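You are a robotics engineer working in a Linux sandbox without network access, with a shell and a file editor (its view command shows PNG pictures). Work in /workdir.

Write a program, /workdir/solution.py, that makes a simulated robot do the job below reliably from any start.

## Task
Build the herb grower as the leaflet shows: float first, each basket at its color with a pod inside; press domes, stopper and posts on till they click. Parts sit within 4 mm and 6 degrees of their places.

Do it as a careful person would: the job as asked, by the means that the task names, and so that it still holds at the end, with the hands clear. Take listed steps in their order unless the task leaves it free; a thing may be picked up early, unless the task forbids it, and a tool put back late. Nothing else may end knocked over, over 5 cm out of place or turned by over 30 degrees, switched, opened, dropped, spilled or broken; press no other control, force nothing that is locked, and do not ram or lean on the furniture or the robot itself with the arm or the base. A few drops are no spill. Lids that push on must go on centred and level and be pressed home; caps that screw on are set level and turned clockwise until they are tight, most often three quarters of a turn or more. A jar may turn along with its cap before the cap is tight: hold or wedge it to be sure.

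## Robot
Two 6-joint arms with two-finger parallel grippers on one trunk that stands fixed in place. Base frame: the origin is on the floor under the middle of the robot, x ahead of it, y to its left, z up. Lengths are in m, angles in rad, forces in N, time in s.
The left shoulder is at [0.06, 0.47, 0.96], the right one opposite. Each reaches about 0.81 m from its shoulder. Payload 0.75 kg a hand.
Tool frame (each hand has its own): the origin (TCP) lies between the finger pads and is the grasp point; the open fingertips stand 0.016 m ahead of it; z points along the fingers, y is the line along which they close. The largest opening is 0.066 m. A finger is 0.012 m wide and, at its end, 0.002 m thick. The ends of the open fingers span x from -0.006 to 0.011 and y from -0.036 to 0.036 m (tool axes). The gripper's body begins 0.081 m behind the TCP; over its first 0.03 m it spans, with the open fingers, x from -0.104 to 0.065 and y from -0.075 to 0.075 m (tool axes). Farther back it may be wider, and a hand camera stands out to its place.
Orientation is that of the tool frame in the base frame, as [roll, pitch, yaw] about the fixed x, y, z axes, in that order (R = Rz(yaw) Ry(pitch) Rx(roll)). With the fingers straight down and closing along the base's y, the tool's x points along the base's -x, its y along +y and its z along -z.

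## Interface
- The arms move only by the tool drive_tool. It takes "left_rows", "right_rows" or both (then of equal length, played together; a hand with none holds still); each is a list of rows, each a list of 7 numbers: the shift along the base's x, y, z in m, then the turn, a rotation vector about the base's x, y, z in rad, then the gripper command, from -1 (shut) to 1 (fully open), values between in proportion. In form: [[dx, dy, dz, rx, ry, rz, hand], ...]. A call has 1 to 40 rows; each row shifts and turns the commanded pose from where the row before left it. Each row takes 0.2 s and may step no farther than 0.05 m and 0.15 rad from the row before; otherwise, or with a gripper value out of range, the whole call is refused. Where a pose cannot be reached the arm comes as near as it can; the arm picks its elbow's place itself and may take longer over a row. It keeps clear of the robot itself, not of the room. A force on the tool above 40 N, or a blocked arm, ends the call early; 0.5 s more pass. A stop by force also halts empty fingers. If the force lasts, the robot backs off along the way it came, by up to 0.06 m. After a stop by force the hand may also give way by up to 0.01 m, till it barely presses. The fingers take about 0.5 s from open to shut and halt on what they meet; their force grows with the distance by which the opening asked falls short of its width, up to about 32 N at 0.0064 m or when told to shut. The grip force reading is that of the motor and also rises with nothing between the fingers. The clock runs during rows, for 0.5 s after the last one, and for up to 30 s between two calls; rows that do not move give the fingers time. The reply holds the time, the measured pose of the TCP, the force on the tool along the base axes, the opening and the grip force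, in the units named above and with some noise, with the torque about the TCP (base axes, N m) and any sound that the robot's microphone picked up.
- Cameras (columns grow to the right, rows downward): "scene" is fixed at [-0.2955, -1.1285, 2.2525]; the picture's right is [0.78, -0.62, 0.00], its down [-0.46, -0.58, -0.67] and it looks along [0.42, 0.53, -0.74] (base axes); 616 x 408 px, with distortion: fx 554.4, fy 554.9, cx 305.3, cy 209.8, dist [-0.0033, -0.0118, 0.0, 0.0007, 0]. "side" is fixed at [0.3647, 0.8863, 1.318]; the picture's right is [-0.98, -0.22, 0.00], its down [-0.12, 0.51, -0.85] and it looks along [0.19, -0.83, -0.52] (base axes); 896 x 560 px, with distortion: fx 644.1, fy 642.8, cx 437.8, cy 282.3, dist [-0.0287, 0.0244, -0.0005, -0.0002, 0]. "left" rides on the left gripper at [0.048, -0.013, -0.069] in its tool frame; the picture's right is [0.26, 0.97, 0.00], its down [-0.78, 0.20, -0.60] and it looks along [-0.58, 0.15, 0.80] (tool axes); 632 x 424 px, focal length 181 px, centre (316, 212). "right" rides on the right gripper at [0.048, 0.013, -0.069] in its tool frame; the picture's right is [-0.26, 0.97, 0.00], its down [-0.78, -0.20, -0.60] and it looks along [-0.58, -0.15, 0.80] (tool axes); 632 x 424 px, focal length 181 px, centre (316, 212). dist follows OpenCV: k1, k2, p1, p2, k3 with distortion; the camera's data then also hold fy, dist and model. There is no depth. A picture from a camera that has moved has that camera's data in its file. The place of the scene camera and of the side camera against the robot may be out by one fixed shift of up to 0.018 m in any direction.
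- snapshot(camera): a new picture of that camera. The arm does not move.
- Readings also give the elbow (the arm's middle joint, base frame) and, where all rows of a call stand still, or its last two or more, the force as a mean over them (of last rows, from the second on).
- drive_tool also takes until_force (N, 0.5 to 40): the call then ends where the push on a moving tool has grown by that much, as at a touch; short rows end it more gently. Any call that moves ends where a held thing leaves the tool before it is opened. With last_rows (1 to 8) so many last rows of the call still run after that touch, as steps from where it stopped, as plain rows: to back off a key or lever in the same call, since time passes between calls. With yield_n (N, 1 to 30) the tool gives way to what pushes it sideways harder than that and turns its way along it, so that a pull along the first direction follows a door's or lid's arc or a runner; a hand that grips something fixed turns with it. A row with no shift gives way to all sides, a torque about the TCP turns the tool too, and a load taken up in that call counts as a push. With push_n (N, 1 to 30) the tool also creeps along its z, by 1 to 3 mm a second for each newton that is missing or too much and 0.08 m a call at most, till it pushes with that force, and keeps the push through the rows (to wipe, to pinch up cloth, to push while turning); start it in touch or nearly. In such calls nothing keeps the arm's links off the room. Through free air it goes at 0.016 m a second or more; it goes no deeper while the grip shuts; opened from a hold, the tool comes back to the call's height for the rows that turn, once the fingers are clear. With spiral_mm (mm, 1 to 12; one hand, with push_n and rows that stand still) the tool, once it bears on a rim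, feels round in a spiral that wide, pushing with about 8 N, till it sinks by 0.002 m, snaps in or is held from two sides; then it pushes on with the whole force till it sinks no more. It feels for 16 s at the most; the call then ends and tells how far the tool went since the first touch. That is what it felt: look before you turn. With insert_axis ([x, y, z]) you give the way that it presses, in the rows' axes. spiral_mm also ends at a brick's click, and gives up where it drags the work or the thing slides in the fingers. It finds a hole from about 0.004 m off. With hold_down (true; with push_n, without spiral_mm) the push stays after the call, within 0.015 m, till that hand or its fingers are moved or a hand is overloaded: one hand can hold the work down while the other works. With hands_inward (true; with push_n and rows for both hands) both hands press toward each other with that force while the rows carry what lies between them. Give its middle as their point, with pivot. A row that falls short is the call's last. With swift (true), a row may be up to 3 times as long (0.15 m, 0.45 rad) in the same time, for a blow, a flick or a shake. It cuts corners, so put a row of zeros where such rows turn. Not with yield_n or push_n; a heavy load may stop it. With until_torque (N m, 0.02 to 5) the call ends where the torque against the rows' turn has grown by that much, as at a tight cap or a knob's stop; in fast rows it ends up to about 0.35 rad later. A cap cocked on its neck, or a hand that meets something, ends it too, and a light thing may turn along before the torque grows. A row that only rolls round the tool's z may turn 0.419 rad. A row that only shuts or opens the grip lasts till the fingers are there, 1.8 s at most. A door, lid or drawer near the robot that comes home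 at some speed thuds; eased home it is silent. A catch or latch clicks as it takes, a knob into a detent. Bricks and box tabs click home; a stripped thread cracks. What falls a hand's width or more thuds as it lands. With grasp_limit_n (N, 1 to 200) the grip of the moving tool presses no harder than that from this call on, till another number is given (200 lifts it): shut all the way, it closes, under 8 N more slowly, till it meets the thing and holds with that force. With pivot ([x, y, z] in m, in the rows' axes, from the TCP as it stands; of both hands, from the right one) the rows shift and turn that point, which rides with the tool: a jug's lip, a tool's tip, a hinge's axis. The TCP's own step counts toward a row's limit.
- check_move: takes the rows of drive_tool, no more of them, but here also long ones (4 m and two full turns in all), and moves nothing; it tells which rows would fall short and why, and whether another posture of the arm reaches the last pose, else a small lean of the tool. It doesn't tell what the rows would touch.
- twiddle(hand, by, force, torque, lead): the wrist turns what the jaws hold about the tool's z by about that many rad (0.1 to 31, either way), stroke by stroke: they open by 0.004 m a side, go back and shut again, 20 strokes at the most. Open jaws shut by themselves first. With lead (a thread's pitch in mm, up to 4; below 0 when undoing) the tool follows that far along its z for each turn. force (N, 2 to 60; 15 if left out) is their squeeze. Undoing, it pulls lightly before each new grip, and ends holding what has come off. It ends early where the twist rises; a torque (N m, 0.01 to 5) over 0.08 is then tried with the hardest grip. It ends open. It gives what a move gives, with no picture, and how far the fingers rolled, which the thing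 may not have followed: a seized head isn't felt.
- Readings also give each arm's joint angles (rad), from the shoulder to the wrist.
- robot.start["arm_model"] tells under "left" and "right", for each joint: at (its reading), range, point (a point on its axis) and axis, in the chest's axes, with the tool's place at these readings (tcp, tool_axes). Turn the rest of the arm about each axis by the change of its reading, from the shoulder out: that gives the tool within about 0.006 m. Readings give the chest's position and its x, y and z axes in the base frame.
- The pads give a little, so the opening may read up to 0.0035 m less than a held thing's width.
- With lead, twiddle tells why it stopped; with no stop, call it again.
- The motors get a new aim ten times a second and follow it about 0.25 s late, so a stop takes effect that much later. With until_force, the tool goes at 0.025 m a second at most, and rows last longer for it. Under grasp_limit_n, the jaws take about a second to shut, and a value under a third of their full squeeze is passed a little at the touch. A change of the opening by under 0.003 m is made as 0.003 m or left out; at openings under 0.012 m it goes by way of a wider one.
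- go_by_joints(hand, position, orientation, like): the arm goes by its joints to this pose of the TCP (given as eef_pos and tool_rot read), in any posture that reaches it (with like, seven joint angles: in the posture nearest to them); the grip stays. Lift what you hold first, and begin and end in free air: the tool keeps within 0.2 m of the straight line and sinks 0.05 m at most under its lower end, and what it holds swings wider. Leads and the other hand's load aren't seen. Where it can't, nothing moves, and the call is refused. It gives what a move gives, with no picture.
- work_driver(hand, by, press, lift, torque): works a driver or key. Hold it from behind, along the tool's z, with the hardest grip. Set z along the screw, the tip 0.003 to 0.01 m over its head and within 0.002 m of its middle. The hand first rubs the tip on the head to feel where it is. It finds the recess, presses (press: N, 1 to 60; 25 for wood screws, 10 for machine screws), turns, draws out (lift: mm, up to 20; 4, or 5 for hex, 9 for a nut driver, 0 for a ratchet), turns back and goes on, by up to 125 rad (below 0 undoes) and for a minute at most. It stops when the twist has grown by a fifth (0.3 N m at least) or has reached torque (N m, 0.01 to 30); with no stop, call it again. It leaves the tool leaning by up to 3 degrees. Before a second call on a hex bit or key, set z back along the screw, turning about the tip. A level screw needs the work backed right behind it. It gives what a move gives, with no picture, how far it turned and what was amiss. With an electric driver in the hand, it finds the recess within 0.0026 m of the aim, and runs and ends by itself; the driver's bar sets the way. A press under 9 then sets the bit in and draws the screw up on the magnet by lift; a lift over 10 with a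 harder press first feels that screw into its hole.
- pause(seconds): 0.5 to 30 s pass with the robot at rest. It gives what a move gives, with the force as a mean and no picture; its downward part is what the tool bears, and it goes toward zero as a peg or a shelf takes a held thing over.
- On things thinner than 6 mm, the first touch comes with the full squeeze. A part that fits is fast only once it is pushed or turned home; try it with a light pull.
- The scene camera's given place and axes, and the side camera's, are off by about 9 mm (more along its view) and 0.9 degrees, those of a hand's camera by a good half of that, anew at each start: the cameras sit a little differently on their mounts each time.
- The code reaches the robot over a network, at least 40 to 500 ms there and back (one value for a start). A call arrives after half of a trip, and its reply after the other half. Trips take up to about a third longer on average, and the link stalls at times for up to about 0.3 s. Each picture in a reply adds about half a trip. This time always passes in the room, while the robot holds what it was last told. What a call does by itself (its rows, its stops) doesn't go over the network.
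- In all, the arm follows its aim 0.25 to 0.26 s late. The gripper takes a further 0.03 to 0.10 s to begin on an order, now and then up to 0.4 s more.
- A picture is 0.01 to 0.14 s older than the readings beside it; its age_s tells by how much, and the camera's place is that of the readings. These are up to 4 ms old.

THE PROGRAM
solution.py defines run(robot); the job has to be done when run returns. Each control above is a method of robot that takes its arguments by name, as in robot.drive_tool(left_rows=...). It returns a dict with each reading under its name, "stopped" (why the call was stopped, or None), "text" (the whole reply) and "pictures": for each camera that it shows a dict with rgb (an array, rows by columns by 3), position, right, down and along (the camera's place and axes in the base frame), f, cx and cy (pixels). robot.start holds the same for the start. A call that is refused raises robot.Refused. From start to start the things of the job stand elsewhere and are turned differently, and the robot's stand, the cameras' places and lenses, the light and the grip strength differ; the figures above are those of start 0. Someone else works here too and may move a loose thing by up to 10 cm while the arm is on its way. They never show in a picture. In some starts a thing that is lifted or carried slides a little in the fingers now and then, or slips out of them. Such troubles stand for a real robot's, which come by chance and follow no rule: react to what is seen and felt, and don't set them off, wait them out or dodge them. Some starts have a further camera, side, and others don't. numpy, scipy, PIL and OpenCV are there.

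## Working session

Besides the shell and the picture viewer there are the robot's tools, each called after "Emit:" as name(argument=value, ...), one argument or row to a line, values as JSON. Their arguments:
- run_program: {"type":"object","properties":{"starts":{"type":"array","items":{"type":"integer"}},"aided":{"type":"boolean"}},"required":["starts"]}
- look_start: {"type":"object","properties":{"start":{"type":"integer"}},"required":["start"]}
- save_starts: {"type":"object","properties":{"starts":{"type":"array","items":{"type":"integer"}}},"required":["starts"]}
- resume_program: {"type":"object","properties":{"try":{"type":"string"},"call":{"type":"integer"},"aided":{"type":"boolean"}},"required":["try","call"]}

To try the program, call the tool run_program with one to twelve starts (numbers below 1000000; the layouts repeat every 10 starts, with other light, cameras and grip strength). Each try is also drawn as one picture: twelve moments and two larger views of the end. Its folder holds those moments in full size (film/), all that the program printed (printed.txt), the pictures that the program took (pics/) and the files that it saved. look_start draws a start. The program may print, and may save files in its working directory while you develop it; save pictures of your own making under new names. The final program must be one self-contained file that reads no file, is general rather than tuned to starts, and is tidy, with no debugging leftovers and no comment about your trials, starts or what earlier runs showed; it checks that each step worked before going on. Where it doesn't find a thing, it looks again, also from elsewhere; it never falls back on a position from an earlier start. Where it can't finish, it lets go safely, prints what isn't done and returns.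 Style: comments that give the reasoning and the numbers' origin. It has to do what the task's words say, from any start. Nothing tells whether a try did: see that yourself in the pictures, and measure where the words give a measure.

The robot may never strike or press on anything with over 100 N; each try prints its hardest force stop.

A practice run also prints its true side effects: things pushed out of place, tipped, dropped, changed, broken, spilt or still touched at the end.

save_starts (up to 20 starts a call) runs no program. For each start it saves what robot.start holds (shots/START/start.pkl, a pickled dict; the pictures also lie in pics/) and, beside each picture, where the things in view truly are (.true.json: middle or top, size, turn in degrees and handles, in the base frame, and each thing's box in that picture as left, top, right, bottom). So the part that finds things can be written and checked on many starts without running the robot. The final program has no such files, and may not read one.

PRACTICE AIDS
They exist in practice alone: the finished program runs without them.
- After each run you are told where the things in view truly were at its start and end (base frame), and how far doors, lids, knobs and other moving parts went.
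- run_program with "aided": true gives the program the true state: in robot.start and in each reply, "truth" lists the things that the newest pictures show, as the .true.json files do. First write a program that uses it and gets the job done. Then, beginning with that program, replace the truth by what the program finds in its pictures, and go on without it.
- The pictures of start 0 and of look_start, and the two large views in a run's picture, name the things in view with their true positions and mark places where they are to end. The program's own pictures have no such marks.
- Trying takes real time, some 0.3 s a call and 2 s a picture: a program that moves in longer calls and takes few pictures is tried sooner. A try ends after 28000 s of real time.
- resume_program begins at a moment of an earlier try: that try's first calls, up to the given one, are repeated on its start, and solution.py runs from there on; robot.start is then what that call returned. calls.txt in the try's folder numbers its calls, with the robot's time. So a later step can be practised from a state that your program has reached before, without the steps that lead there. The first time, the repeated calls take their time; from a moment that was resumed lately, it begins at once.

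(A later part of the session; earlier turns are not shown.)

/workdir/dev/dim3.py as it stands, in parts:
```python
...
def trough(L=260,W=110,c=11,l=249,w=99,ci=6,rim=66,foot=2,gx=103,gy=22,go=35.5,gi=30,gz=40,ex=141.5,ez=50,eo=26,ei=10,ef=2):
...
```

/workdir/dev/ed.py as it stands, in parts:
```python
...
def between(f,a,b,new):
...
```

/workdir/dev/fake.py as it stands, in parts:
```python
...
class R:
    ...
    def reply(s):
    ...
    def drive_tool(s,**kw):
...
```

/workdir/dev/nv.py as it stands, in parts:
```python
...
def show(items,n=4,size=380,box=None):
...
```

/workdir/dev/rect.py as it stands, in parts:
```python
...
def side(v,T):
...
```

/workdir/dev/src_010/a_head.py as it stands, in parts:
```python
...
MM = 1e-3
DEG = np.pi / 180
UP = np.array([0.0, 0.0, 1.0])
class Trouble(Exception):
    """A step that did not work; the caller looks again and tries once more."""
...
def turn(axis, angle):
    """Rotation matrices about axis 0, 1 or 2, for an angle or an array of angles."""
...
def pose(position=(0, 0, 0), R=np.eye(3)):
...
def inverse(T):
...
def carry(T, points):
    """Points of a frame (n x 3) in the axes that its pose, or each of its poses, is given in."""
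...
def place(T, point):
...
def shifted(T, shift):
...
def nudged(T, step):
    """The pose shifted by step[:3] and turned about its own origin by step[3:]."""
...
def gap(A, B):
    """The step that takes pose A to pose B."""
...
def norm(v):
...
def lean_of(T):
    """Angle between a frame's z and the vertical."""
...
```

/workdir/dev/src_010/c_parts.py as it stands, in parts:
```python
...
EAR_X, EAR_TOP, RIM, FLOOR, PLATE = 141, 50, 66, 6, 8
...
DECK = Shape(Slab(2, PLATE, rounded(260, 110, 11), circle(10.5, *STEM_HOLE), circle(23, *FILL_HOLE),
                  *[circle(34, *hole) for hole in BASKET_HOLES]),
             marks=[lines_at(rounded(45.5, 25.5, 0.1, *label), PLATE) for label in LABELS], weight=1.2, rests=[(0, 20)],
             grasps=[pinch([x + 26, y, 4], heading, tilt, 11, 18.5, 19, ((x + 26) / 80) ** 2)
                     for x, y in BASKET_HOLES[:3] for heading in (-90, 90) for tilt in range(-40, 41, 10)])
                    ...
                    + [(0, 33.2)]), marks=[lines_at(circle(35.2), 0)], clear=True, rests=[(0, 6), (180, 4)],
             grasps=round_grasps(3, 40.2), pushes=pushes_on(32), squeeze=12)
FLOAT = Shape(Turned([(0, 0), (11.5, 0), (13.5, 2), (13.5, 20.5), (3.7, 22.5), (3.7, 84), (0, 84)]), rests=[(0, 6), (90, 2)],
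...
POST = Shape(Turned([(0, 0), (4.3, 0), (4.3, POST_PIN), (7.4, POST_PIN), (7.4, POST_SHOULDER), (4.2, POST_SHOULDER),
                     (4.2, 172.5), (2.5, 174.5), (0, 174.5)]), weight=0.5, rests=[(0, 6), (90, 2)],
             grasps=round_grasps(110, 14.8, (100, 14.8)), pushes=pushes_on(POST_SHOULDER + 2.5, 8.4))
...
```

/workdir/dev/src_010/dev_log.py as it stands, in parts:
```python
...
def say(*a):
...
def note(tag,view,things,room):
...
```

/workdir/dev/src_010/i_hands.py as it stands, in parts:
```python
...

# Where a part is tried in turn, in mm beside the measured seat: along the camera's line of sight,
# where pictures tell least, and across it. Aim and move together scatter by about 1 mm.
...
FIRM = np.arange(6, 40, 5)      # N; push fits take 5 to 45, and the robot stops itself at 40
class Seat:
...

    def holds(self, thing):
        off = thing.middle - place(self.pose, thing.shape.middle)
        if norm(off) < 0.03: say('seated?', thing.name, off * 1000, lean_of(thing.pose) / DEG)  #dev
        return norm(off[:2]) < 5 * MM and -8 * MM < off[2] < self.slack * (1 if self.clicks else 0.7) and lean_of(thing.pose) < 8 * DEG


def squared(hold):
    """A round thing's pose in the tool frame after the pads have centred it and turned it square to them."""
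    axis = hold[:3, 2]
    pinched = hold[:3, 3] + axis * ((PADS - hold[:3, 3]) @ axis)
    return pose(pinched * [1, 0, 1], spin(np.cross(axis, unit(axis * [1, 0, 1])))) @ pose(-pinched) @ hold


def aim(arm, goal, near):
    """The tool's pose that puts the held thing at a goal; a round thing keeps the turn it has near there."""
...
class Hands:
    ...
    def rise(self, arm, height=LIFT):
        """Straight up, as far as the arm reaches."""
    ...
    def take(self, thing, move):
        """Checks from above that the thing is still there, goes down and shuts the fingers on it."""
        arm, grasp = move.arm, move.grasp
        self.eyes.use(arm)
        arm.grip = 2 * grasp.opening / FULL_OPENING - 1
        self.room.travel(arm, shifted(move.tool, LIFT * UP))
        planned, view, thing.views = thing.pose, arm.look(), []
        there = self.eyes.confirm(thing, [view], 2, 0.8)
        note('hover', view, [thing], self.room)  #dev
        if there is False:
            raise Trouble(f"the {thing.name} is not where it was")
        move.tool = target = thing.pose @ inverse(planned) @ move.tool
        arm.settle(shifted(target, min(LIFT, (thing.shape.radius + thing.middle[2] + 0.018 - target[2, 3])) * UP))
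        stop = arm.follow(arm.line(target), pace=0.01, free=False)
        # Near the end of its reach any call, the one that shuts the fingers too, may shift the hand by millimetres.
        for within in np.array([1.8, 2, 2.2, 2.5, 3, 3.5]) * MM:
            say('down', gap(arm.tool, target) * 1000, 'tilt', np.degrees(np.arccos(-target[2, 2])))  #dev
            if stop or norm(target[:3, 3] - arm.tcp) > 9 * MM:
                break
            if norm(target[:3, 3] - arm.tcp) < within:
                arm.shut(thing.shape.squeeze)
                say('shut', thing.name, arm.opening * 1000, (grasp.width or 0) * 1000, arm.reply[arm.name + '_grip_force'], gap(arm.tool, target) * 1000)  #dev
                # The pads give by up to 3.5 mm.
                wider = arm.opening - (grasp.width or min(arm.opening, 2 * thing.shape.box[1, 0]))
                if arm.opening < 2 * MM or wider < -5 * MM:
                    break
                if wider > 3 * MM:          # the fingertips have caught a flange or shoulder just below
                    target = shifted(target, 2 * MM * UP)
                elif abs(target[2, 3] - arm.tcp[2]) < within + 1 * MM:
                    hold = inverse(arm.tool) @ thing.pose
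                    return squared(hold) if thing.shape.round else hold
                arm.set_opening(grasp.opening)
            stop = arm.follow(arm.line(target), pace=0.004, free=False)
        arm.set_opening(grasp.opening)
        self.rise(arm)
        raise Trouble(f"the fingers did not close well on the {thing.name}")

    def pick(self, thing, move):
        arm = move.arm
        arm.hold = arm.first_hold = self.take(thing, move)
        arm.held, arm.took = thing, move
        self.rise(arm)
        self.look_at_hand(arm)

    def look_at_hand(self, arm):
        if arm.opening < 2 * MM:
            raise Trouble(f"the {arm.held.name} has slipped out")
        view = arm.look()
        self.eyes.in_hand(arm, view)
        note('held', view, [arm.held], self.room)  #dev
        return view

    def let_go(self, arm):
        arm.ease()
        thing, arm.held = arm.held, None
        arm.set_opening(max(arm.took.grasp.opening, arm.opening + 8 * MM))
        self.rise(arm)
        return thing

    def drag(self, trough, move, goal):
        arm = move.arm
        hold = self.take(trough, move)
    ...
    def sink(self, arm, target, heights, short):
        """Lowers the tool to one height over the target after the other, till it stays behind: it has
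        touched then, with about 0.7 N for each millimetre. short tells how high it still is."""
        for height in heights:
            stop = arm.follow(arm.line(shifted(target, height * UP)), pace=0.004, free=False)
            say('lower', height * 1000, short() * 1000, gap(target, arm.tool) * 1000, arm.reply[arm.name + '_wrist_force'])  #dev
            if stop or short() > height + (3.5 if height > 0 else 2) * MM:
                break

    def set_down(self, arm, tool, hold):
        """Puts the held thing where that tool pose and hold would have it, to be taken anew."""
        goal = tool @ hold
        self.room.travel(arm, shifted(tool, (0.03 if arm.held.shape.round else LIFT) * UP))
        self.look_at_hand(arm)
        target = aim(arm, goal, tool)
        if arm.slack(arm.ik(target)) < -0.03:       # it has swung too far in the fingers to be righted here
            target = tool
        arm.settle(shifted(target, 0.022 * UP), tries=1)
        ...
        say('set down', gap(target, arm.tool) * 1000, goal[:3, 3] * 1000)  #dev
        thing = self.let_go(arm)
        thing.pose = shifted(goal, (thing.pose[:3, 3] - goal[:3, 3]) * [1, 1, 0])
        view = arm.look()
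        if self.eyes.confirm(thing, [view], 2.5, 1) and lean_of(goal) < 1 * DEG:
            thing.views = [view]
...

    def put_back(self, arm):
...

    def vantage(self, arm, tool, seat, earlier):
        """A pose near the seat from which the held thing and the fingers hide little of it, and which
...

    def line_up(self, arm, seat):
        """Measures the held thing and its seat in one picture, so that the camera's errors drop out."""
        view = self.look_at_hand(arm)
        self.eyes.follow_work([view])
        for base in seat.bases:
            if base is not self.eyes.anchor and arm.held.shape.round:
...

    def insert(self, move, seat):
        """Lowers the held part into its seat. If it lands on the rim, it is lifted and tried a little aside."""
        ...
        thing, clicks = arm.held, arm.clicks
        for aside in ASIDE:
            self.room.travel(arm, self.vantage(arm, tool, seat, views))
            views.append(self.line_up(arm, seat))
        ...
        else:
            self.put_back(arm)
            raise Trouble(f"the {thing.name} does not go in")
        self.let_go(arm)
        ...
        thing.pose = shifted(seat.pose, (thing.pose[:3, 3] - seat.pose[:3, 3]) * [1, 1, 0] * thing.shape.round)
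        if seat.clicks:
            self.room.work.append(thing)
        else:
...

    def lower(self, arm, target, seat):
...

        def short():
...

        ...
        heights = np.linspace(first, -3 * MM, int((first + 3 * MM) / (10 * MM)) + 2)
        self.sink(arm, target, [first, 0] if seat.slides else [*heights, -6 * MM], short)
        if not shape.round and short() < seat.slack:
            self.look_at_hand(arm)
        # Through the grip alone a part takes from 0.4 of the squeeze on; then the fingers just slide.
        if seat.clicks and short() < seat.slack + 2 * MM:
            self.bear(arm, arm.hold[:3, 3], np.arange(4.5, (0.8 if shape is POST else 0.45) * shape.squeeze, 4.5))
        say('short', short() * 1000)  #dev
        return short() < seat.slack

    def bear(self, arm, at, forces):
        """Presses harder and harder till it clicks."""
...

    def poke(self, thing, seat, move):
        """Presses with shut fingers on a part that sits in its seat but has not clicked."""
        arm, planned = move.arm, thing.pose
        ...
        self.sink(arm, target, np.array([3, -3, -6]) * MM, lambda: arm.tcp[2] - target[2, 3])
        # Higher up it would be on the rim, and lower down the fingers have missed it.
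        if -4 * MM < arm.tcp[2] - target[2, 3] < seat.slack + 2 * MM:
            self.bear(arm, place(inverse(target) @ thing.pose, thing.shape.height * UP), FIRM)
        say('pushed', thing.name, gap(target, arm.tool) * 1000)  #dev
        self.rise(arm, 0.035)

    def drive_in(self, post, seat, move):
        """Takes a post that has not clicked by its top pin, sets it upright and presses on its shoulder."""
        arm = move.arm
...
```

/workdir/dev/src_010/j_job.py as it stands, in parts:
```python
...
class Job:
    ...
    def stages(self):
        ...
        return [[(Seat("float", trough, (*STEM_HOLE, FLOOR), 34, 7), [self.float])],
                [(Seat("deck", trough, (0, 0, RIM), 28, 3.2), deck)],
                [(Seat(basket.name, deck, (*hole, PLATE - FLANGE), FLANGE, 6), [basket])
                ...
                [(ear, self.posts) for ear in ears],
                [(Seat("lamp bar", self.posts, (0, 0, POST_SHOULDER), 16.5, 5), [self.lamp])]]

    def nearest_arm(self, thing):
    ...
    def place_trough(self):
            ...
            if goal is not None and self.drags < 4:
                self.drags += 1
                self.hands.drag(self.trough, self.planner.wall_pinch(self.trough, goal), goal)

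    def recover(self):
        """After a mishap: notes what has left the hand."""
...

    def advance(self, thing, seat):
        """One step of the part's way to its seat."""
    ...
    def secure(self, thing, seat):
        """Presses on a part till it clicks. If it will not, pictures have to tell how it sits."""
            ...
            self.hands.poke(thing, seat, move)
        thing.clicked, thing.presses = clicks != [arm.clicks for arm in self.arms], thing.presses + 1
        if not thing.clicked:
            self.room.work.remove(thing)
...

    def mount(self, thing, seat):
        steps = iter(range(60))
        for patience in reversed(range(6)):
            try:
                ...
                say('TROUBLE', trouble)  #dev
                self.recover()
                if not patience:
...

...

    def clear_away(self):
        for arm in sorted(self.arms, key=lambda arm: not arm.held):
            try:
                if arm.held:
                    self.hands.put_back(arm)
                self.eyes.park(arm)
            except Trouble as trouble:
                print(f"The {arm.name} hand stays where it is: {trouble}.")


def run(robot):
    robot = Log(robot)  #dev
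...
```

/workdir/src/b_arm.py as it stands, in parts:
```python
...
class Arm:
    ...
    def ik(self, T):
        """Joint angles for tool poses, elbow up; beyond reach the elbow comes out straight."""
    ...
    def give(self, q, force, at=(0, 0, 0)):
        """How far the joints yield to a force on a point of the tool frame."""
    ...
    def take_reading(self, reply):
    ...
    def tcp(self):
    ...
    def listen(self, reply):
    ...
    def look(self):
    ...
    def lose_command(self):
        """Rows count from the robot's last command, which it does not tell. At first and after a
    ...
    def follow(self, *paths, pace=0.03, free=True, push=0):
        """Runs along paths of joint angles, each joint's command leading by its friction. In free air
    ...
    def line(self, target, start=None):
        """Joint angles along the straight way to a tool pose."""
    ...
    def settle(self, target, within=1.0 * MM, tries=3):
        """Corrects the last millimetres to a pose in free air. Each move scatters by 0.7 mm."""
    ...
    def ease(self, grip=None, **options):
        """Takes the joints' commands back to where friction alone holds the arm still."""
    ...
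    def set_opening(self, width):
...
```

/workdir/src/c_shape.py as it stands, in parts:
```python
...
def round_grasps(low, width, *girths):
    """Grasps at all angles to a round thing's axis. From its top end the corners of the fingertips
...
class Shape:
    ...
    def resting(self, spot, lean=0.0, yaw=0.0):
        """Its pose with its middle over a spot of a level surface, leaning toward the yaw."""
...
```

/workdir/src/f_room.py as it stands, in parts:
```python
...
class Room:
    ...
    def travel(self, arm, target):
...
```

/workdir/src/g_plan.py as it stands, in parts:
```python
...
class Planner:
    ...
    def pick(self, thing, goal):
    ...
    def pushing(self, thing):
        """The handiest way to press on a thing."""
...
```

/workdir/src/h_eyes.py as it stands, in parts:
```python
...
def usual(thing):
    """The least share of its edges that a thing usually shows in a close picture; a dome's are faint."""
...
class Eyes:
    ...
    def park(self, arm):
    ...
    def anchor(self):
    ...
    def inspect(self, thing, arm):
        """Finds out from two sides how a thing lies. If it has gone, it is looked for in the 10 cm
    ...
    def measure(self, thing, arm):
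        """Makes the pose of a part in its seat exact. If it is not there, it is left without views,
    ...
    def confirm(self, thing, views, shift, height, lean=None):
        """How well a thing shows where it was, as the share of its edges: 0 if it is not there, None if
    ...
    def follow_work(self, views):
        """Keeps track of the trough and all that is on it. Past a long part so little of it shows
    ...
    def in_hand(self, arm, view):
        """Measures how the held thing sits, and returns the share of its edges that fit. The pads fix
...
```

```bash
cd /workdir; cat dev/dk.py | head -40; python3 dev/dk.py 010 deck 4 2>&1 | cut -c1-200 | head -50
```

```text
# deck attempts: true offset at 'above' and outcome
import sys,re,glob; sys.path.insert(0,'/workdir'); import util, numpy as np
name=sys.argv[2] if len(sys.argv)>2 else 'deck'; mx=int(sys.argv[3]) if len(sys.argv)>3 else 4
for d in sorted(glob.glob(f'/workdir/runs/{sys.argv[1]}_start*')):
    L=util.calls(d); T={}; t=0
    for nm,kw,rep in L:
        t=rep.get('time_s',t)
        if rep.get('truth'): T[round(t)]=rep['truth']
    def rel(t):
        tr=T.get(t,[]); A=[x for x in tr if name in x['name']]; B=[x for x in tr if 'trough' in x['name']]
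        if not(A and B): return '?'
        a,b=A[0],B[0]; y=np.radians(b['yaw']); v=np.subtract(a['centre'],b['centre'])*1000; c,s=np.cos(y),np.sin(y)
        return f"{c*v[0]+s*v[1]:.1f},{-s*v[0]+c*v[1]:.1f},{v[2]:.0f},y{(a['yaw']-b['yaw']+90)%180-90:.0f},t{a['tilt']}"
    on=False; out=[]
    for l in open(d+'/out.txt'):
        if '=====' in l: on=name in l
        if not on: continue
        m=re.match(r'(\d+) (above|short|seated\?|TROUBLE|rub) ?(.*)',l)
        if m:
            t=int(m[1])
            if m[2]=='above': out.append(f"| {rel(t)}")
            elif m[2]=='short': out[-1]+=f" >{float(m[3].split()[0]):.1f} ({rel(t)})"
            elif out: out[-1]+=' '+m[2][:4]+re.sub(' +',' ',m[3][-22:])
    print(d[-2:],len(out),' '.join(out[:mx]))
40 1 | 0.9,-0.4,70,y0,t0 >0.0 (-0.4,-0.9,34,y0,t0) seat [-0. 0.1 -0.1] 0.44
41 9 | 3.2,-0.1,65,y0,t1 >4.3 (1.9,-0.7,37,y0,t1) | 2.8,-1.1,67,y0,t1 >4.8 (1.5,-1.7,38,y0,t3) | 3.7,-1.4,65,y0,t1 >6.2 (3.4,-2.4,39,y0,t3) | 3.9,1.7,65,y1,t1 >13.4 (6.3,-0.3,49,y0,t7)
42 0 
43 75 | 1.4,0.1,66,y0,t1 >4.2 (0.8,-0.6,34,y0,t0) | 4.3,-1.0,64,y0,t1 >18.5 (4.2,0.4,50,y0,t7) | 4.2,0.4,69,y0,t5 >3.5 (2.1,0.9,37,y0,t1) | 3.2,3.8,69,y0,t3 >13.0 (4.0,3.2,49,y1,t7)
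44 1 | 0.5,0.9,67,y0,t0 >2.3 (-0.0,0.0,34,y0,t0) seat [-0.1 0.3 0.4] 0.51
45 37 | 2.2,-0.5,64,y0,t1 >8.9 (2.7,1.7,39,y0,t0) | 3.6,-0.4,64,y0,t1 >25.6 (3.6,-0.4,56,y0,t3) | 5.0,-0.3,62,y0,t5 >19.4 (5.6,0.5,50,y1,t7) | 6.2,2.7,66,y0,t5 >17.6 (4.7,2.5,50,y0,t7)
46 9 | 0.7,0.7,67,y1,t1 >1.7 (0.7,0.7,34,y0,t0) seat [-2.4 1.6 3.4] 0.18 | 2.2,0.6,60,y1,t4 >8.9 (0.7,0.7,37,y1,t3) | 2.1,-0.8,61,y0,t0 >5.7 (3.0,2.7,39,y0,t3) | 1.6,2.8,71,y0,t1 >4.7 (-0.4,5.0,37,y0,
47 78 | 2.7,-0.9,66,y0,t0 >4.5 (1.3,-0.5,37,y0,t1) | 3.1,0.4,64,y0,t0 >6.2 (3.1,0.4,37,y0,t1) | 4.4,-2.3,65,y0,t0 >6.2 (4.0,-1.4,37,y0,t1) | 3.6,1.8,62,y0,t0 >25.8 (5.8,1.7,55,y0,t4)
48 2 | -0.0,0.0,67,y0,t2 >3.2 (-0.0,0.0,34,y0,t0) | 1.9,-1.2,66,y1,t0 >1.2 (1.0,-0.1,34,y1,t0) seat [-0.6 -1. 1.2] 0.19
49 1 | -0.7,0.7,67,y1,t1 >1.4 (0.0,0.0,34,y1,t0) seat [-0.7 1.4 0. ] 0.21
50 2 | 1.3,0.5,70,y0,t1 >3.3 (0.5,-1.3,38,y1,t2) | -0.9,-1.8,70,y0,t0 >0.9 (-0.4,-0.9,37,y1,t2) seat [-0.1 2.1 1.1] 0.31
51 4 | 1.0,0.0,67,y0,t1 >5.2 (1.0,1.0,36,y0,t1) | 3.0,1.1,65,y0,t1 >4.7 (3.0,0.1,37,y0,t1) | 0.0,-1.0,67,y-1,t0 >3.5 (1.0,0.0,38,y0,t2) | 2.9,3.1,68,y0,t0 >2.2 (1.0,1.0,34,y-1,t0) seateck [0.6 0.1 0.7
```

```bash
cd /workdir; ls runs 2>/dev/null | head -3; ls
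```

```text
002_start0
003_start0
004_start0
__pycache__
build.sh
dev
exp
kinfit.py
pics
runs
servofit.py
sfm.py
shots
solution.py
src
start0
tab.py
track.py
util.py
v
```

```bash
cd /workdir && python3 dev/dk.py 010 lamp 7 2>&1 | cut -c1-420 | grep -v " 0 $"; ls exp; cat build.sh; cat dev/fake2.py | head -60
```

```text
40 1 | -1.8,0.9,190,y1,t0 >-1.5 (-0.9,0.4,165,y1,t1) seat [-0.5 -0.2 -0.7] 1.05
41 1 | 0.0,0.0,186,y0,t1 >1.4 (0.0,0.0,165,y0,t0) seat [ 0.1 -0.6 -0.1] 0.92
46 2 | 0.8,2.1,187,y1,t1 >17.3 (0.1,2.8,182,y1,t1) | 0.7,0.7,187,y1,t0 >1.9 (0.8,2.1,166,y1,t1) seat [ 0.6 -2.1 0.5] 0.24
48 1 | -1.1,-0.9,189,y0,t0 >-0.6 (0.1,1.0,165,y0,t0) seat [-0.6 -1.3 -0.7] 0.27
49 78 | 3.6,2.1,188,y-1,t0 >15.4 (4.3,1.3,182,y-1,t1) | 3.6,2.1,189,y-1,t0 >14.2 (2.9,1.4,182,y-1,t1) | 5.0,2.0,189,y-1,t0 >14.4 (5.7,1.3,182,y-1,t1) | 2.2,2.1,190,y-1,t0 >8.0 (0.7,0.7,174,y-1,t3) | 2.9,2.8,190,y-1,t1 >6.6 (3.5,0.6,173,y-1,t4) | 2.8,-0.0,190,y-1,t1 >6.8 (3.5,-2.2,173,y-1,t4) | 3.6,2.1,191,y-1,t1 >15.0 (3.5,0.6,182,y-1,t1)
51 1 | -3.1,2.9,188,y1,t0 >-0.9 (-2.1,2.9,165,y1,t0) seat [-1. 0.4 -0.9] 1.43
base0.py
e1.py
e2.py
e3.py
e4.py
e5.py
#!/bin/bash
# build.sh [extra exp files] : concatenates src/*.py into solution.py; FINAL=1 strips the dev parts
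cd /workdir; : > solution.py
for n in a_head b_arm c_shape c_parts c_view d_calib e_fit e_find f_room g_plan h_eyes i_hands j_job; do cat src/$n.py >> solution.py; done
if [ -n "$FINAL" ]; then sed -i '/#dev$/d' solution.py; else cat src/dev_log.py >> solution.py; for n in "$@"; do cat exp/$n.py >> solution.py; done; fi
python -m py_compile solution.py && wc -l solution.py
# kinematic stand-in with blind vision stubs: catches plain bugs in planning/handling. usage: fake2.py 20 21 ..
import sys,os,pickle,numpy as np,time
sys.path.insert(0,'/workdir/dev')
from fake import *
D='/tmp/f'+sys.argv[1]; os.makedirs(D,exist_ok=True); os.chdir(D)
for k in('pose','norm','UP','MM','DEG','lean_of'): globals()[k]=G[k]
def go(s):
    r=R(f'/workdir/runs/007_start{s}'); F=pickle.load(open(f'/workdir/runs/007_start{s}/found.pkl','rb')); G['_D'].clear()
    for p in r.start['pictures'].values(): p['rgb']=np.zeros((424,632,3),np.uint8)
    def stock(j):
        by={}
        for n,T in F: by.setdefault(n,[]).append(T)
        for n,L in dict(trough=[j.trough],deck=[j.deck],lamp=[j.lamp],float=[j.float],stopper=[j.stopper],pod=j.pods,dome=j.domes,post=j.posts,small=j.trays[:1],large=j.trays[1:],leaflet=[j.leaflet],**{c:[b] for c,b in zip(G['COLOURS'],j.baskets)}).items():
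            for t,T in zip(L,by[n]):
                t.pose=T; t.pose=G['levelled'](t); j.room.things.append(t)
        j.room.table=np.mean([t.pose[2,3] for t in j.trays]); j.room.work=[j.trough]
        t=j.stopper; on=j.room.distance((t.middle*[1,1,0]+(j.room.table+.004)*UP)[None],[t],False)[0]<0
        t.pose=t.shape.resting(t.middle*[1,1,0]+(j.room.table+.008*on)*UP,*((np.pi/2,np.arctan2(t.pose[1,2],t.pose[0,2])) if s in(25,26) else ()))
        if j.lamp.pose[:3,0]@j.deck.pose[:3,0]<0: j.lamp.pose=j.lamp.pose@pose(R=G['turn'](2,np.pi))
        for a in j.arms: a.white=np.zeros(3); j.hands.rise(a,max(1.04-a.tcp[2],.005))
    G['Job'].take_stock=stock
    G['fit']=lambda t,*a,**k:1.; G['likeness']=lambda *a:.5; G['guesses']=lambda *a:[]
    take=G.setdefault('_take',G['Hands'].take)
    def take2(h,t,m): r.w=m.grasp.width or .03; return take(h,t,m)
    G['Hands'].take=take2
    drive=r.drive_tool
    def d2(**kw):
        o=drive(**kw)
        for h in r.a:
            if o[h+'_grip_width']<1e-4: o[h+'_grip_width']=r.w
        o['text']='heard: snap' if np.random.rand()<.15 else ''; return o
    r.drive_tool=d2; G['note']=lambda *a:0
    t=time.time(); G['run'](r); print(s,'sim',round(r.t),'cpu',round(time.time()-t)); os.system(f"grep -v '!' out.txt > out{s}.txt; grep -E 'TROUBLE|pull|improv' out{s}.txt")
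for s in sys.argv[1:]: go(int(s))
```

```bash
cd /workdir && cat > /tmp/e1.py <<'EOF'
import sys; sys.path.insert(0,'dev'); from ed import *
between('i_hands','# Where a part is tried in turn','FIRM =','''# Where a small part is tried in turn, in mm beside the measured seat: along the camera's line of
# sight, where pictures tell least, and across it. Aim and move together scatter by about 1 mm.
ASIDE = [(0, 0), (0, 0), (1.5, 0), (-1.5, 0), (0, 1.5), (0, -1.5), (0, 0)]
''')
between('i_hands','    def holds(self, thing):','def squared','''    def holds(self, thing):
        """Whether the part, as last measured, is in. A long part that is not rides up with one side."""
        off, shape = thing.middle - place(self.pose, thing.shape.middle), thing.shape
        if norm(off) < 0.03: say('seated?', thing.name, off * 1000, lean_of(thing.pose) / DEG, thing.pose[2, :2] * np.ptp(shape.box, axis=0)[:2] * 1000)  #dev
        level = lean_of(thing.pose) < 8 * DEG if shape.round else np.abs(thing.pose[2, :2]) @ np.ptp(shape.box, axis=0)[:2] < self.slack
        highest = self.slack * (0.7 if shape.round and not self.clicks else 1)
        return level and not thing.askew and norm(off[:2]) < 5 * MM and -8 * MM < off[2] < highest


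''')
between('i_hands','        there = self.eyes.confirm(thing, [view], 2, 0.8)','        move.tool = target','''        share = self.eyes.confirm(thing, [view], *((2, 0.8) if thing.shape.round else (1, 0.3)))
        note('hover', view, [thing], self.room)  #dev
        if share is not None and share <= max(0, usual(thing) - 0.06 * thing.doubts):
            thing.doubts += 1
            raise Trouble(f"the {thing.name} is not where it was")
        loose = thing.shape.round and 30 * DEG < lean_of(thing.pose) < 150 * DEG or not grasp.width
''')
between('i_hands','                if wider > 3 * MM:          #','                arm.set_opening(grasp.opening)','''                if wider < 3 * MM and (loose or -1 * MM - within < arm.tcp[2] - target[2, 3] < within + 2.7 * MM):
                    hold = inverse(arm.tool) @ thing.pose
                    return squared(hold) if thing.shape.round else hold
                if loose:                   # it may roll away as the fingers open
                    break
                if wider > 3 * MM:          # the fingertips have caught a flange or shoulder just below
                    target = shifted(target, 2 * MM * UP)
''')
between('i_hands','    def pick(self, thing, move):','    def let_go','''    def pick(self, thing, move):
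        """Takes and lifts a thing. A short part that was found tipped, or that sits oddly in the fingers,
        may be askew by more than pictures show."""
        arm, shape, tipped = move.arm, thing.shape, 6 * DEG < lean_of(thing.pose) < 60 * DEG
        arm.hold = arm.first_hold = self.take(thing, move)
        arm.held, arm.took = thing, move
        self.rise(arm)
        _, share = self.look_at_hand(arm)
        if shape is POST or not shape.round:
            arm.first_hold = arm.hold
        elif not thing.rested:
            thing.askew |= tipped or arm.opening > (move.grasp.width or 0) + 1 * MM or share < usual(thing) + 0.03
        say('picked', thing.name, 'askew', thing.askew, tipped, (arm.opening - (move.grasp.width or 0)) * 1000, share)  #dev

    def look_at_hand(self, arm):
        """A picture of the held thing, and the share of its edges that fit there."""
        if arm.opening < 2 * MM:
            raise Trouble(f"the {arm.held.name} has slipped out")
        view = arm.look()
        share = self.eyes.in_hand(arm, view)
        note('held', view, [arm.held], self.room)  #dev
        return view, share

''')
between('i_hands','        for height in heights:\n            stop = arm.follow(arm.line(shifted(target, height','    def set_down','''        for height in heights:
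            # Near full reach a single move may fall short by chance, so an early touch has to be felt twice.
            for _ in range(2 if height > 0 else 1):
                stop = arm.follow(arm.line(shifted(target, height * UP)), pace=0.004, free=False)
                say('lower', height * 1000, short() * 1000, gap(target, arm.tool) * 1000, arm.reply[arm.name + '_wrist_force'])  #dev
                if stop:
                    return
                if short() < height + (3.5 if height > 0 else 2) * MM:
                    break
            else:
                return

''')
sub('i_hands','''        thing = self.let_go(arm)
        thing.pose = shifted(goal,''','''        thing = self.let_go(arm)
        thing.askew, thing.rested = False, True
        thing.pose = shifted(goal,''')
sub('i_hands','''        view = self.look_at_hand(arm)
        self.eyes.follow_work([view])
        for base''','''        view, _ = self.look_at_hand(arm)
        self.eyes.follow_work([view])
        for base''')
sub('i_hands','''        for aside in ASIDE:
''','''        for aside in ASIDE if thing.shape.round else ASIDE[:2]:
''')
between('i_hands','''            self.put_back(arm)
            raise Trouble(f"the {thing.name} does not go in")''','        if seat.clicks:\n            self.room.work.append','''            # Either the part or its seat is not where it seems, so both are measured anew.
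            thing.askew = thing.shape is not POST
            for base in seat.bases + [self.eyes.anchor]:
                base.views = []
            raise Trouble(f"the {thing.name} does not go in")
        self.let_go(arm)
        thing.pose, thing.clicked, thing.rested = seat.pose, arm.clicks > clicks, False
''')
between('i_hands','        self.sink(arm, target, [first, 0] if seat.slides','        # Through the grip alone','''        self.sink(arm, target, [first, 0] if seat.slides else [*heights, -6 * MM], short)
        if not shape.round:
            # Higher up the deck has met the float's stem, and that would only give way.
            for _ in range(2):
                if 1 * MM < short() < 20 * MM:
                    self.rub(arm, target)
                    self.sink(arm, target, [-4 * MM], short)
            self.look_at_hand(arm)
''')
sub('i_hands','''    def bear(self, arm, at, forces):''','''    def rub(self, arm, target, radius=3 * MM, sideways=2.0, down=2.5):
        """Slides a long part round in a widening spiral, so that one side after the other drops in. The
        joints are so soft that their commands must also run ahead by the part's friction."""
        phase = np.linspace(0, 1, 73)[1:]
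        size = np.minimum(0.3 + phase, 6 * (1 - phase)).clip(0, 1)
        way = size[:, None] * turn(2, 6 * np.pi * phase)[:, :, 0]
        wag = 0.8 * DEG * size * np.sin(10 * np.pi * phase)
        q = arm.ik(nudged(shifted(target, (arm.tcp[2] - target[2, 3] - 2 * MM) * UP), np.c_[radius * way, wag[:, None] * UP]))
        arm.follow(q + arm.give(q, sideways * way - down * UP), pace=0.004, free=False)
        say('rub', gap(target, arm.tool) * 1000)  #dev

    def bear(self, arm, at, forces):''')
between('i_hands','        # Higher up it would be on the rim','        say(\'pushed\', thing.name','''        # Higher up it is cocked on the rim, and lower down the fingers have missed it.
        thing.askew = not -4 * MM < arm.tcp[2] - target[2, 3] < 7 * MM
        if not thing.askew:
            self.bear(arm, place(inverse(target) @ thing.pose, thing.shape.height * UP), FIRM)
''')
sub('c_parts','grasps=round_grasps(3, 40.2)','grasps=round_grasps(3, 41)')
# job
sub('j_job','(0, 0, RIM), 28, 3.2)','(0, 0, RIM), 28, 4)')
sub('j_job','16.5, 5), [self.lamp]','16.5, 5.5), [self.lamp]')
sub('j_job','''                self.drags += 1
''','''                self.drags, self.trough.views = self.drags + 1, []
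''')
between('j_job','    def recover(self):','    def advance','''    def recover(self, thing):
        """After a mishap the part is looked at anew, and also for whether it has left the hand."""
        thing.views = []
        for arm in self.arms:
            if arm.held:
                arm.ease()
                if arm.opening < 2 * MM:
                    arm.held, thing.askew, thing.rested = None, False, False
                    thing.pose = thing.shape.resting(thing.middle * [1, 1, 0] + self.room.table * UP)
                    self.hands.rise(arm, 0.03)

''')
sub('j_job','self.recover()','self.recover(thing)')
sub('j_job','''        thing.clicked, thing.presses = clicks != [arm.clicks for arm in self.arms], thing.presses + 1
''','''        thing.clicked, thing.presses = clicks != [arm.clicks for arm in self.arms], thing.presses + (not thing.askew)
''')
sub('j_job','''        steps = iter(range(60))
        for patience in reversed(range(6)):''','''        steps = iter(range(80))
        for patience in reversed(range(10)):''')
between('j_job','    def clear_away(self):','def run(robot)','''    def clear_away(self):
        for arm in sorted(self.arms, key=lambda arm: not arm.held):
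            try:
                if arm.held:
                    self.hands.put_away(arm)
                self.eyes.park(arm)
            except Trouble as trouble:
                print(f"The {arm.name} hand stays where it is: {trouble}.")


''')
sub('i_hands','''    def vantage(self''','''    def put_away(self, arm):
        """Frees the hand in any case: if the part cannot go back, it goes down where it is."""
        try:
            self.put_back(arm)
        except Trouble:
            if arm.opening > 2 * MM:
                height = carry(arm.held.pose, arm.held.shape.skin)[:, 2].min() - self.room.table
                target = shifted(arm.tool, -height * UP)
                self.sink(arm, target, np.arange(height, -0.01, -0.008), lambda: arm.tcp[2] - target[2, 3])
            self.let_go(arm)

    def vantage(self''')
EOF
python3 /tmp/e1.py && ./build.sh && sed -n '/def secure/,/def mount/p' src/j_job.py && cat src/e_find.py
```

```text
2207 solution.py
    def secure(self, thing, seat):
        """Presses on a part till it clicks. If it will not, pictures have to tell how it sits."""
        if not self.eyes.anchor.views:
            self.eyes.inspect(self.eyes.anchor, self.nearest_arm(thing))
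        move, clicks = self.planner.pushing(thing), [arm.clicks for arm in self.arms]
        if thing.shape is POST:
            self.eyes.measure(thing, move.arm)
            if thing.views:
                self.hands.drive_in(thing, seat, self.planner.pushing(thing))
        else:
            self.hands.poke(thing, seat, move)
        thing.clicked, thing.presses = clicks != [arm.clicks for arm in self.arms], thing.presses + (not thing.askew)
        if not thing.clicked:
            self.room.work.remove(thing)
            self.eyes.measure(thing, move.arm)
            if thing.presses < 3 or not (thing.views and seat.holds(thing)):
                raise Trouble(f"the {thing.name} does not click")
            print(f"The {seat.name} sits in its place, but no click was heard.")
            self.room.work.append(thing)

    def mount(self, thing, seat):


# ---------------------------------------------------------------- finding things

CELL = 3 * MM


def white_of(views):
    """What a camera makes of white: the brightest 3 % of its pixels show the trough, lamp or leaflet.
    The cast is taken from those that are not overexposed."""
    def brightest(colours):
        return hue_of(np.median(colours[colours.min(1) >= np.percentile(colours.min(1), 97)], 0))

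    colours = np.vstack([view.rgb[view.clear > 0][::7] for view in views])
    return np.append(brightest(colours[colours.max(1) < 245])[:2], brightest(colours)[2])


def votes(views, paints, points):
    """For each point, the share of the pictures that show one of the paints there; near ones count more."""
    agree, total = 0, 0.3
    for view in views:
        pixels, depth = view.project(points)
        weight = view.at(view.clear, pixels) * (depth > 0.03) * 0.3 / np.maximum(norm(points - view.eye), 0.2)
        agree, total = agree + weight * view.at(view.shows(paints), pixels), total + weight
    return agree / total


def grid(low, high, z, cell=CELL):
    x, y = np.meshgrid(np.arange(low[0], high[0], cell), np.arange(low[1], high[1], cell), indexing="ij")
    return np.stack([x, y, 0 * x + z], -1)


def stencil(thing, z):
    """A level cut through a thing: above 0 within its outline, below 0 in a band around it."""
    half = CELL * np.ceil(thing.shape.radius / CELL + 5)
    solid = thing.distance(grid((-half, -half), (half + CELL / 2,) * 2, z)) < 1 * MM
    inside = np.zeros(solid.shape, np.uint8)
    cv2.drawContours(inside, cv2.findContours(np.uint8(solid), cv2.RETR_EXTERNAL, cv2.CHAIN_APPROX_NONE)[0], -1, 1, -1)
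    away = cv2.distanceTransform(1 - inside, cv2.DIST_L2, 5)
    band = (away > 1) & (away < 5.5)
    return np.float32(inside / max(inside.sum(), 1) - band / max(band.sum(), 1))


def guesses(thing, views, table, low, high, places):
    """Poses at which the thing's outline holds much of its paint and little lies around it."""
    shape, ways, scores = thing.shape, [], []
    for lean, support in shape.rests:
        model = thing.at(shape.resting((table + support) * UP, lean))
        if shape.round:
            heights = table + support + np.ptp(carry(model.pose, shape.skin)[:, 2]) * np.array([0.3, 0.6, 0.88])
        else:
            heights = table + support + np.array([1 * MM, shape.solids[0].top - 1 * MM])
        layers = [(np.float32(votes(views, thing.paints, grid(low, high, z))), stencil(model, z)) for z in heights]
        yaws = np.arange(0.0, 360, 4 if not shape.round else 15 if np.sin(lean) > 0.1 else 360)
        ways.append(np.array([shape.resting(support * UP, lean, yaw * DEG) for yaw in yaws]))
        scores.append(np.array([np.mean([matched(share, cut, yaw) for share, cut in layers], 0) for yaw in yaws]))
    spots, found = grid(low, high, table), []
    best = np.max([own.max(0) for own in scores], 0)
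    for _ in range(places):
        if best.max() < 0.05:
            break
        apart = 0.7 * min(shape.radius, 0.045) if shape.round else 0.07
        near = norm(spots - spots[np.unravel_index(best.argmax(), best.shape)]) < apart
        best[near] = 0
        # Paint tells poorly which end is which, so each way of resting there gets its chance.
        for own_ways, own in zip(ways, scores):
            here = own[:, near]
            way, spot = np.unravel_index(np.argsort(-here, axis=None)[:60 * len(here)], here.shape)
            poses = shifted(own_ways[way], spots[near][spot])
            merit = here[way, spot] - (overhang(thing, poses, views) if shape.round else 0)
            for _ in range(4 if shape.round else 2):
                if np.isfinite(merit.max()):
                    found.append(poses[merit.argmax()])
                    axis = 2 if shape.round else 0
                    merit[poses[:, :3, axis] @ found[-1][:3, axis] > np.cos(25 * DEG if shape.round else 1.5)] = -np.inf
    return found


def matched(share, cut, yaw):
    turned = cv2.warpAffine(cut, cv2.getRotationMatrix2D((len(cut) // 2,) * 2, yaw, 1), cut.shape)
    return cv2.filter2D(share, -1, turned, borderType=cv2.BORDER_CONSTANT)


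def overhang(thing, poses, views):
    """How far the thing would stick out of its paint at each pose, in mm on average. Only the table's
    paint is surely behind it; any other may be something in front, and counts half."""
    points = carry(poses, thing.shape.skin[::len(thing.shape.skin) // 50 + 1])
    near, total = showing(thing.at(poses[0]), views)[:8], 0
    for view in near:
        pixels, depth = view.project(points)
        away = cv2.distanceTransform(np.uint8(~view.shows(thing.paints)), cv2.DIST_L2, 3)
        off = np.minimum(view.at(away, pixels) * depth / view.f / MM, 5) * view.at(view.clear, pixels)
        total += (off * (0.5 + 0.5 * view.at(view.shows(["table"]), pixels))).mean(1) / len(near)
    return total


def spread(thing, shift, height, lean, yaw):
    """How far a thing may be off (mm and degrees), turning about its middle; a post about its foot."""
    S = np.diag([shift * MM, shift * MM, height * MM, lean * DEG, lean * DEG, yaw * DEG])
    if thing.shape is not POST or lean_of(thing.pose) > 30 * DEG:
        S[:3, 3:] = np.cross(S[3:, 3:].T, thing.pose[:3, 3] - thing.middle).T
    return S


def likeness(thing, views, others):
    """How well the thing's outline and the patch of its paint overlap in the pictures, 0 to 1."""
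    if not thing.paints:
        return 0.3              # bare metal mirrors its surroundings; its edges alone have to tell
    radius, paints = thing.shape.radius, thing.paints
    trays = [other.distance(thing.middle[None], 1)[0] for other in others if other.shape in (SMALL_TRAY, LARGE_TRAY)]
    if thing.shape.clear and trays and min(trays) > 0.03:
        paints = paints + ["grey"]          # on anything darker than the tray a dome looks like the tray
    across, depths = np.linspace(-1.15, 1.15, 15) * radius, np.arange(-radius, radius, 3 * MM)
    both, either = 0, 5
    for view in views:
        sight = unit(thing.middle - view.eye)
        u = unit(np.cross(sight, view.camera[:3, 1] + view.camera[:3, 0]))
        points = (thing.middle + across[:, None, None] * u + across[:, None] * np.cross(sight, u)).reshape(-1, 3)
        pixels, depth = view.project(points)
        seen = (view.at(view.clear, pixels) > 0) & (depth > 0.03)
        if seen.any():
            walk = points[seen, None] + depths[:, None] * unit(points[seen] - view.eye)[:, None]
            solid = thing.distance(walk, 0) < 0
            covered, painted = solid.any(1), view.at(view.shows(paints), pixels[seen])
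            first = np.where(covered[:, None], walk[np.arange(len(walk)), solid.argmax(1)], points[seen])
            counts = view.unhidden(first, others)
            both, either = both + (covered & painted)[counts].sum(), either + (covered | painted)[counts].sum()
    return both / either


def showing(thing, views):
    """The pictures that show some of the thing, the nearest first."""
    points = carry(thing.pose, thing.shape.skin)
    views = [view for view in views if view.at(view.clear, view.project(points)[0]).mean() > (0.3 if thing.shape.round else 0.12)]
    return sorted(views, key=lambda view: norm(view.eye - thing.middle))


def ranked(thing, poses, views, others):
    """The thing fitted from each of the poses, as (score, edges, paint, thing), the best first."""
    trials = []
    for T in poses:
        trial = thing.at(T)
        lying = trial.shape.round and 0.5 < lean_of(T) < 2.6
        loose = spread(trial, 5, 4, 4, 10) if lying else spread(trial, 6, 6, 3 if trial.shape.round else 0.5, 3)
        near = showing(trial, views)[:12]
        reaches = (4, 3, 2, 1.5, 1) if trial.shape.round else (6, 5, 4, 4, 3, 2, 1.5, 1)
        edges, paint = fit(trial, near, loose, others, reaches), likeness(trial, near, others)
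        skin = carry(trial.pose, trial.shape.skin) + 4 * MM * UP          # clear of what it stands on
        # Where pictures leave it open, a thing is rather as it was than not, and rather not upside down.
        belief = 1.12 if T is thing.pose else 0.88 if lean_of(T) > 2.6 else 1
        if not any((other.distance(skin) < -2 * MM).mean() > 0.15
                   or other.shape is trial.shape and norm(other.middle - trial.middle) < 14 * MM for other in others):
            trials.append((belief * edges * (paint + 0.2), edges, paint, trial))
    return sorted(trials, key=lambda trial: -trial[0])


def tipped(thing):
    """Poses of a standing thing that leans: a post about its foot, in the play of its socket (8 degrees),
    anything else about its middle, as on a tray's edge or a seat's rim."""
    most, pivot = (8 * DEG, 0 * UP) if thing.shape is POST else (28 * DEG, thing.shape.middle)
    return [pose(place(thing.pose, pivot), turn(2, heading) @ turn(1, lean)) @ pose(-pivot)
            for lean in (most / 2, most) for heading in HEADINGS[::3]]


def on_edge(thing, others):
    """Whether a small thing stands partly on a tray and partly beside it."""
    trays = [other for other in others if other.shape in (SMALL_TRAY, LARGE_TRAY)]
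    return any(abs(tray.shape.solids[0].section(x, y)) < thing.shape.box[1, 0] and z < thing.shape.middle[2] + 0.02
               for tray in trays for x, y, z in [place(inverse(tray.pose), thing.middle)])


def second_thoughts(thing, trials, views, others):
    """A fit stays near where it began. So unless nearly all its edges were found, the best trial is
    tried again: a long thing slid along its long edges, which fit anywhere, and a standing one tipped,
    if there is a reason why it might lean."""
    if not trials or trials[0][1] > 0.8:
        return trials
    best, poses = trials[0][3], []
    if not best.shape.round:
        poses = [best.pose @ pose([side * far * MM, 0, 0]) for far in (12, 25, 38, 51) for side in (1, -1)]
    elif lean_of(best.pose) < 40 * DEG and best.shape is not POST and (thing.askew or on_edge(best, others)):
        poses = tipped(best)
    return sorted(trials + ranked(best, poses, views, others), key=lambda trial: -trial[0])


def leaflet_guesses(views, table):
    """Poses of the leaning card at which it is white just inside its foot and sides, and not just outside."""
    x, y, yaw = (a.ravel() for a in np.meshgrid(np.arange(0.6, 1, 0.012), np.arange(-0.3, 0.45, 0.024), np.arange(-42, 43, 6) * DEG))
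    poses = pose(np.c_[x, y, 0 * x + table], turn(2, yaw) @ turn(1, -61 * DEG))
    rim = [[(inward, y, 0) for y in np.linspace(-180, 180, 9)]
           + [(x, side * (211 - inward), 0) for x in (40, 110, 180) for side in (1, -1)] for inward in (12, -12)]
    inside, outside = (votes(views, ["white"], carry(poses, np.array(points) * MM)).mean(1) for points in rim)
    return poses[np.argsort(outside - inside)[:3]]
```

```bash
cd /workdir && cat > /tmp/e2.py <<'EOF'
import sys; sys.path.insert(0,'dev'); from ed import *
between('j_job','    def secure(self, thing, seat):','    def mount','''    def secure(self, thing, seat):
        """Presses on a part till it clicks. One that sits well and has stood three hard presses is in."""
        if not self.eyes.anchor.views:
            self.eyes.inspect(self.eyes.anchor, self.nearest_arm(thing))
        move, clicks = self.planner.pushing(thing), [arm.clicks for arm in self.arms]
        if thing.shape is POST:
            self.eyes.measure(thing, move.arm)
            pressed = bool(thing.views) and self.hands.drive_in(thing, seat, self.planner.pushing(thing))
        else:
            pressed = self.hands.poke(thing, seat, move)
        thing.clicked, thing.presses = clicks != [arm.clicks for arm in self.arms], thing.presses + pressed
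        if thing.clicked:
            thing.askew = False
        elif pressed and thing.presses >= 3:
            print(f"The {seat.name} sits in its place, but no click was heard.")
        else:
            self.room.work.remove(thing)
            raise Trouble(f"the {thing.name} does not click")

''')
sub('i_hands','''        """Presses with shut fingers on a part that sits in its seat but has not clicked."""''','''        """Presses with shut fingers on a part that has not clicked. Returns whether it sat well enough for that."""''')
sub('i_hands','''        self.rise(arm, 0.035)

''','''        self.rise(arm, 0.035)
        return not thing.askew

''')
sub('i_hands','''        self.let_go(arm)
        post.pose = seat.pose''','''        self.let_go(arm)
        post.pose = seat.pose
        return True''')
EOF
python3 /tmp/e2.py
cat > exp/rub.py <<'EOF'

ONLY=[0,1,6,7]
_ins=Hands.insert
def _trial(self, move, seat):
    arm, tool, views = move.arm, move.tool, []
    if not arm.held.shape.round and not getattr(arm.held,'tried',0):
        arm.held.tried=1; shape=arm.held.shape
        rng=np.random.default_rng(int(abs(arm.tcp[0])*1e7)); k0=rng.integers(4)
        for k in range(8):
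            self.room.travel(arm, self.vantage(arm, tool, seat, views[-1:]))
            views.append(self.line_up(arm, seat))
            tool = aim(arm, seat.release, tool)
            a=rng.uniform(0,6.283); r=2.3 if shape is DECK else 3.2
            target = nudged(tool, np.array([r*MM*np.cos(a), r*MM*np.sin(a),0,0,0,rng.normal()*.3*DEG]))
            above = shifted(target, (seat.depth + 6 * MM) * UP)
            self.room.travel(arm, above); arm.settle(above, within=0.7 * MM)
            goal=target@arm.hold; ends = np.array([[-1, 0, 0], [1, 0, 0]]) * shape.box[1, 0]
            short=lambda: (carry(arm.tool @ arm.hold, ends) - carry(goal, ends))[:, 2].max()
            first = seat.depth - 6 * MM
            heights = np.linspace(first, -3 * MM, int((first + 3 * MM) / (10 * MM)) + 2)
            self.sink(arm, target, [*heights, -6 * MM], short)
            m=(k+k0)%4
            say('T0', shape is DECK, m, short()*1000)
            if short()<20*MM:
                if m==3:
                    rep=arm.listen(arm.robot.drive_tool(**{arm.name+'_rows':[[0,0,0,0,0,0,arm.grip]]*2}, push_n=4, spiral_mm=5, insert_axis=[0,0,-1]))
                    arm.take_reading(rep); arm.lose_command()
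                    say('T1', short()*1000)
                else:
                    for _ in range(2):
                        self.rub(arm, target, *(((3*MM,2.0,2.5),(4*MM,0.9,1.2),(4*MM,2.5,1.5)) if shape is DECK else ((5*MM,1.2,1.5),(6*MM,0.5,0.7),(5*MM,1.5,0.7)))[m])
                        self.sink(arm, target, [-4*MM], short)
                        say('T1', short()*1000)
            self.rise(arm, max(5 * MM, above[2, 3] + 5 * MM - arm.tcp[2]))
            if m==3:
                arm.follow(arm.line(shifted(arm.tool,5*MM*UP)),pace=.004); arm.follow(arm.line(shifted(arm.tool,5*MM*UP)),pace=.004)
    return _ins(self, move, seat)
Hands.insert=_trial
EOF
./build.sh rub && timeout 550 python3 dev/fake2.py 20 2>&1 | tail -20
```

```text
2246 solution.py
15 pull? worst inf 1.13 [-60.  60.   0.   0.   0.   0.]
42 pull? worst 1.13 1.13 [-0. -0.  0.  0.  0.  0.]
20 sim 969 cpu 10
```

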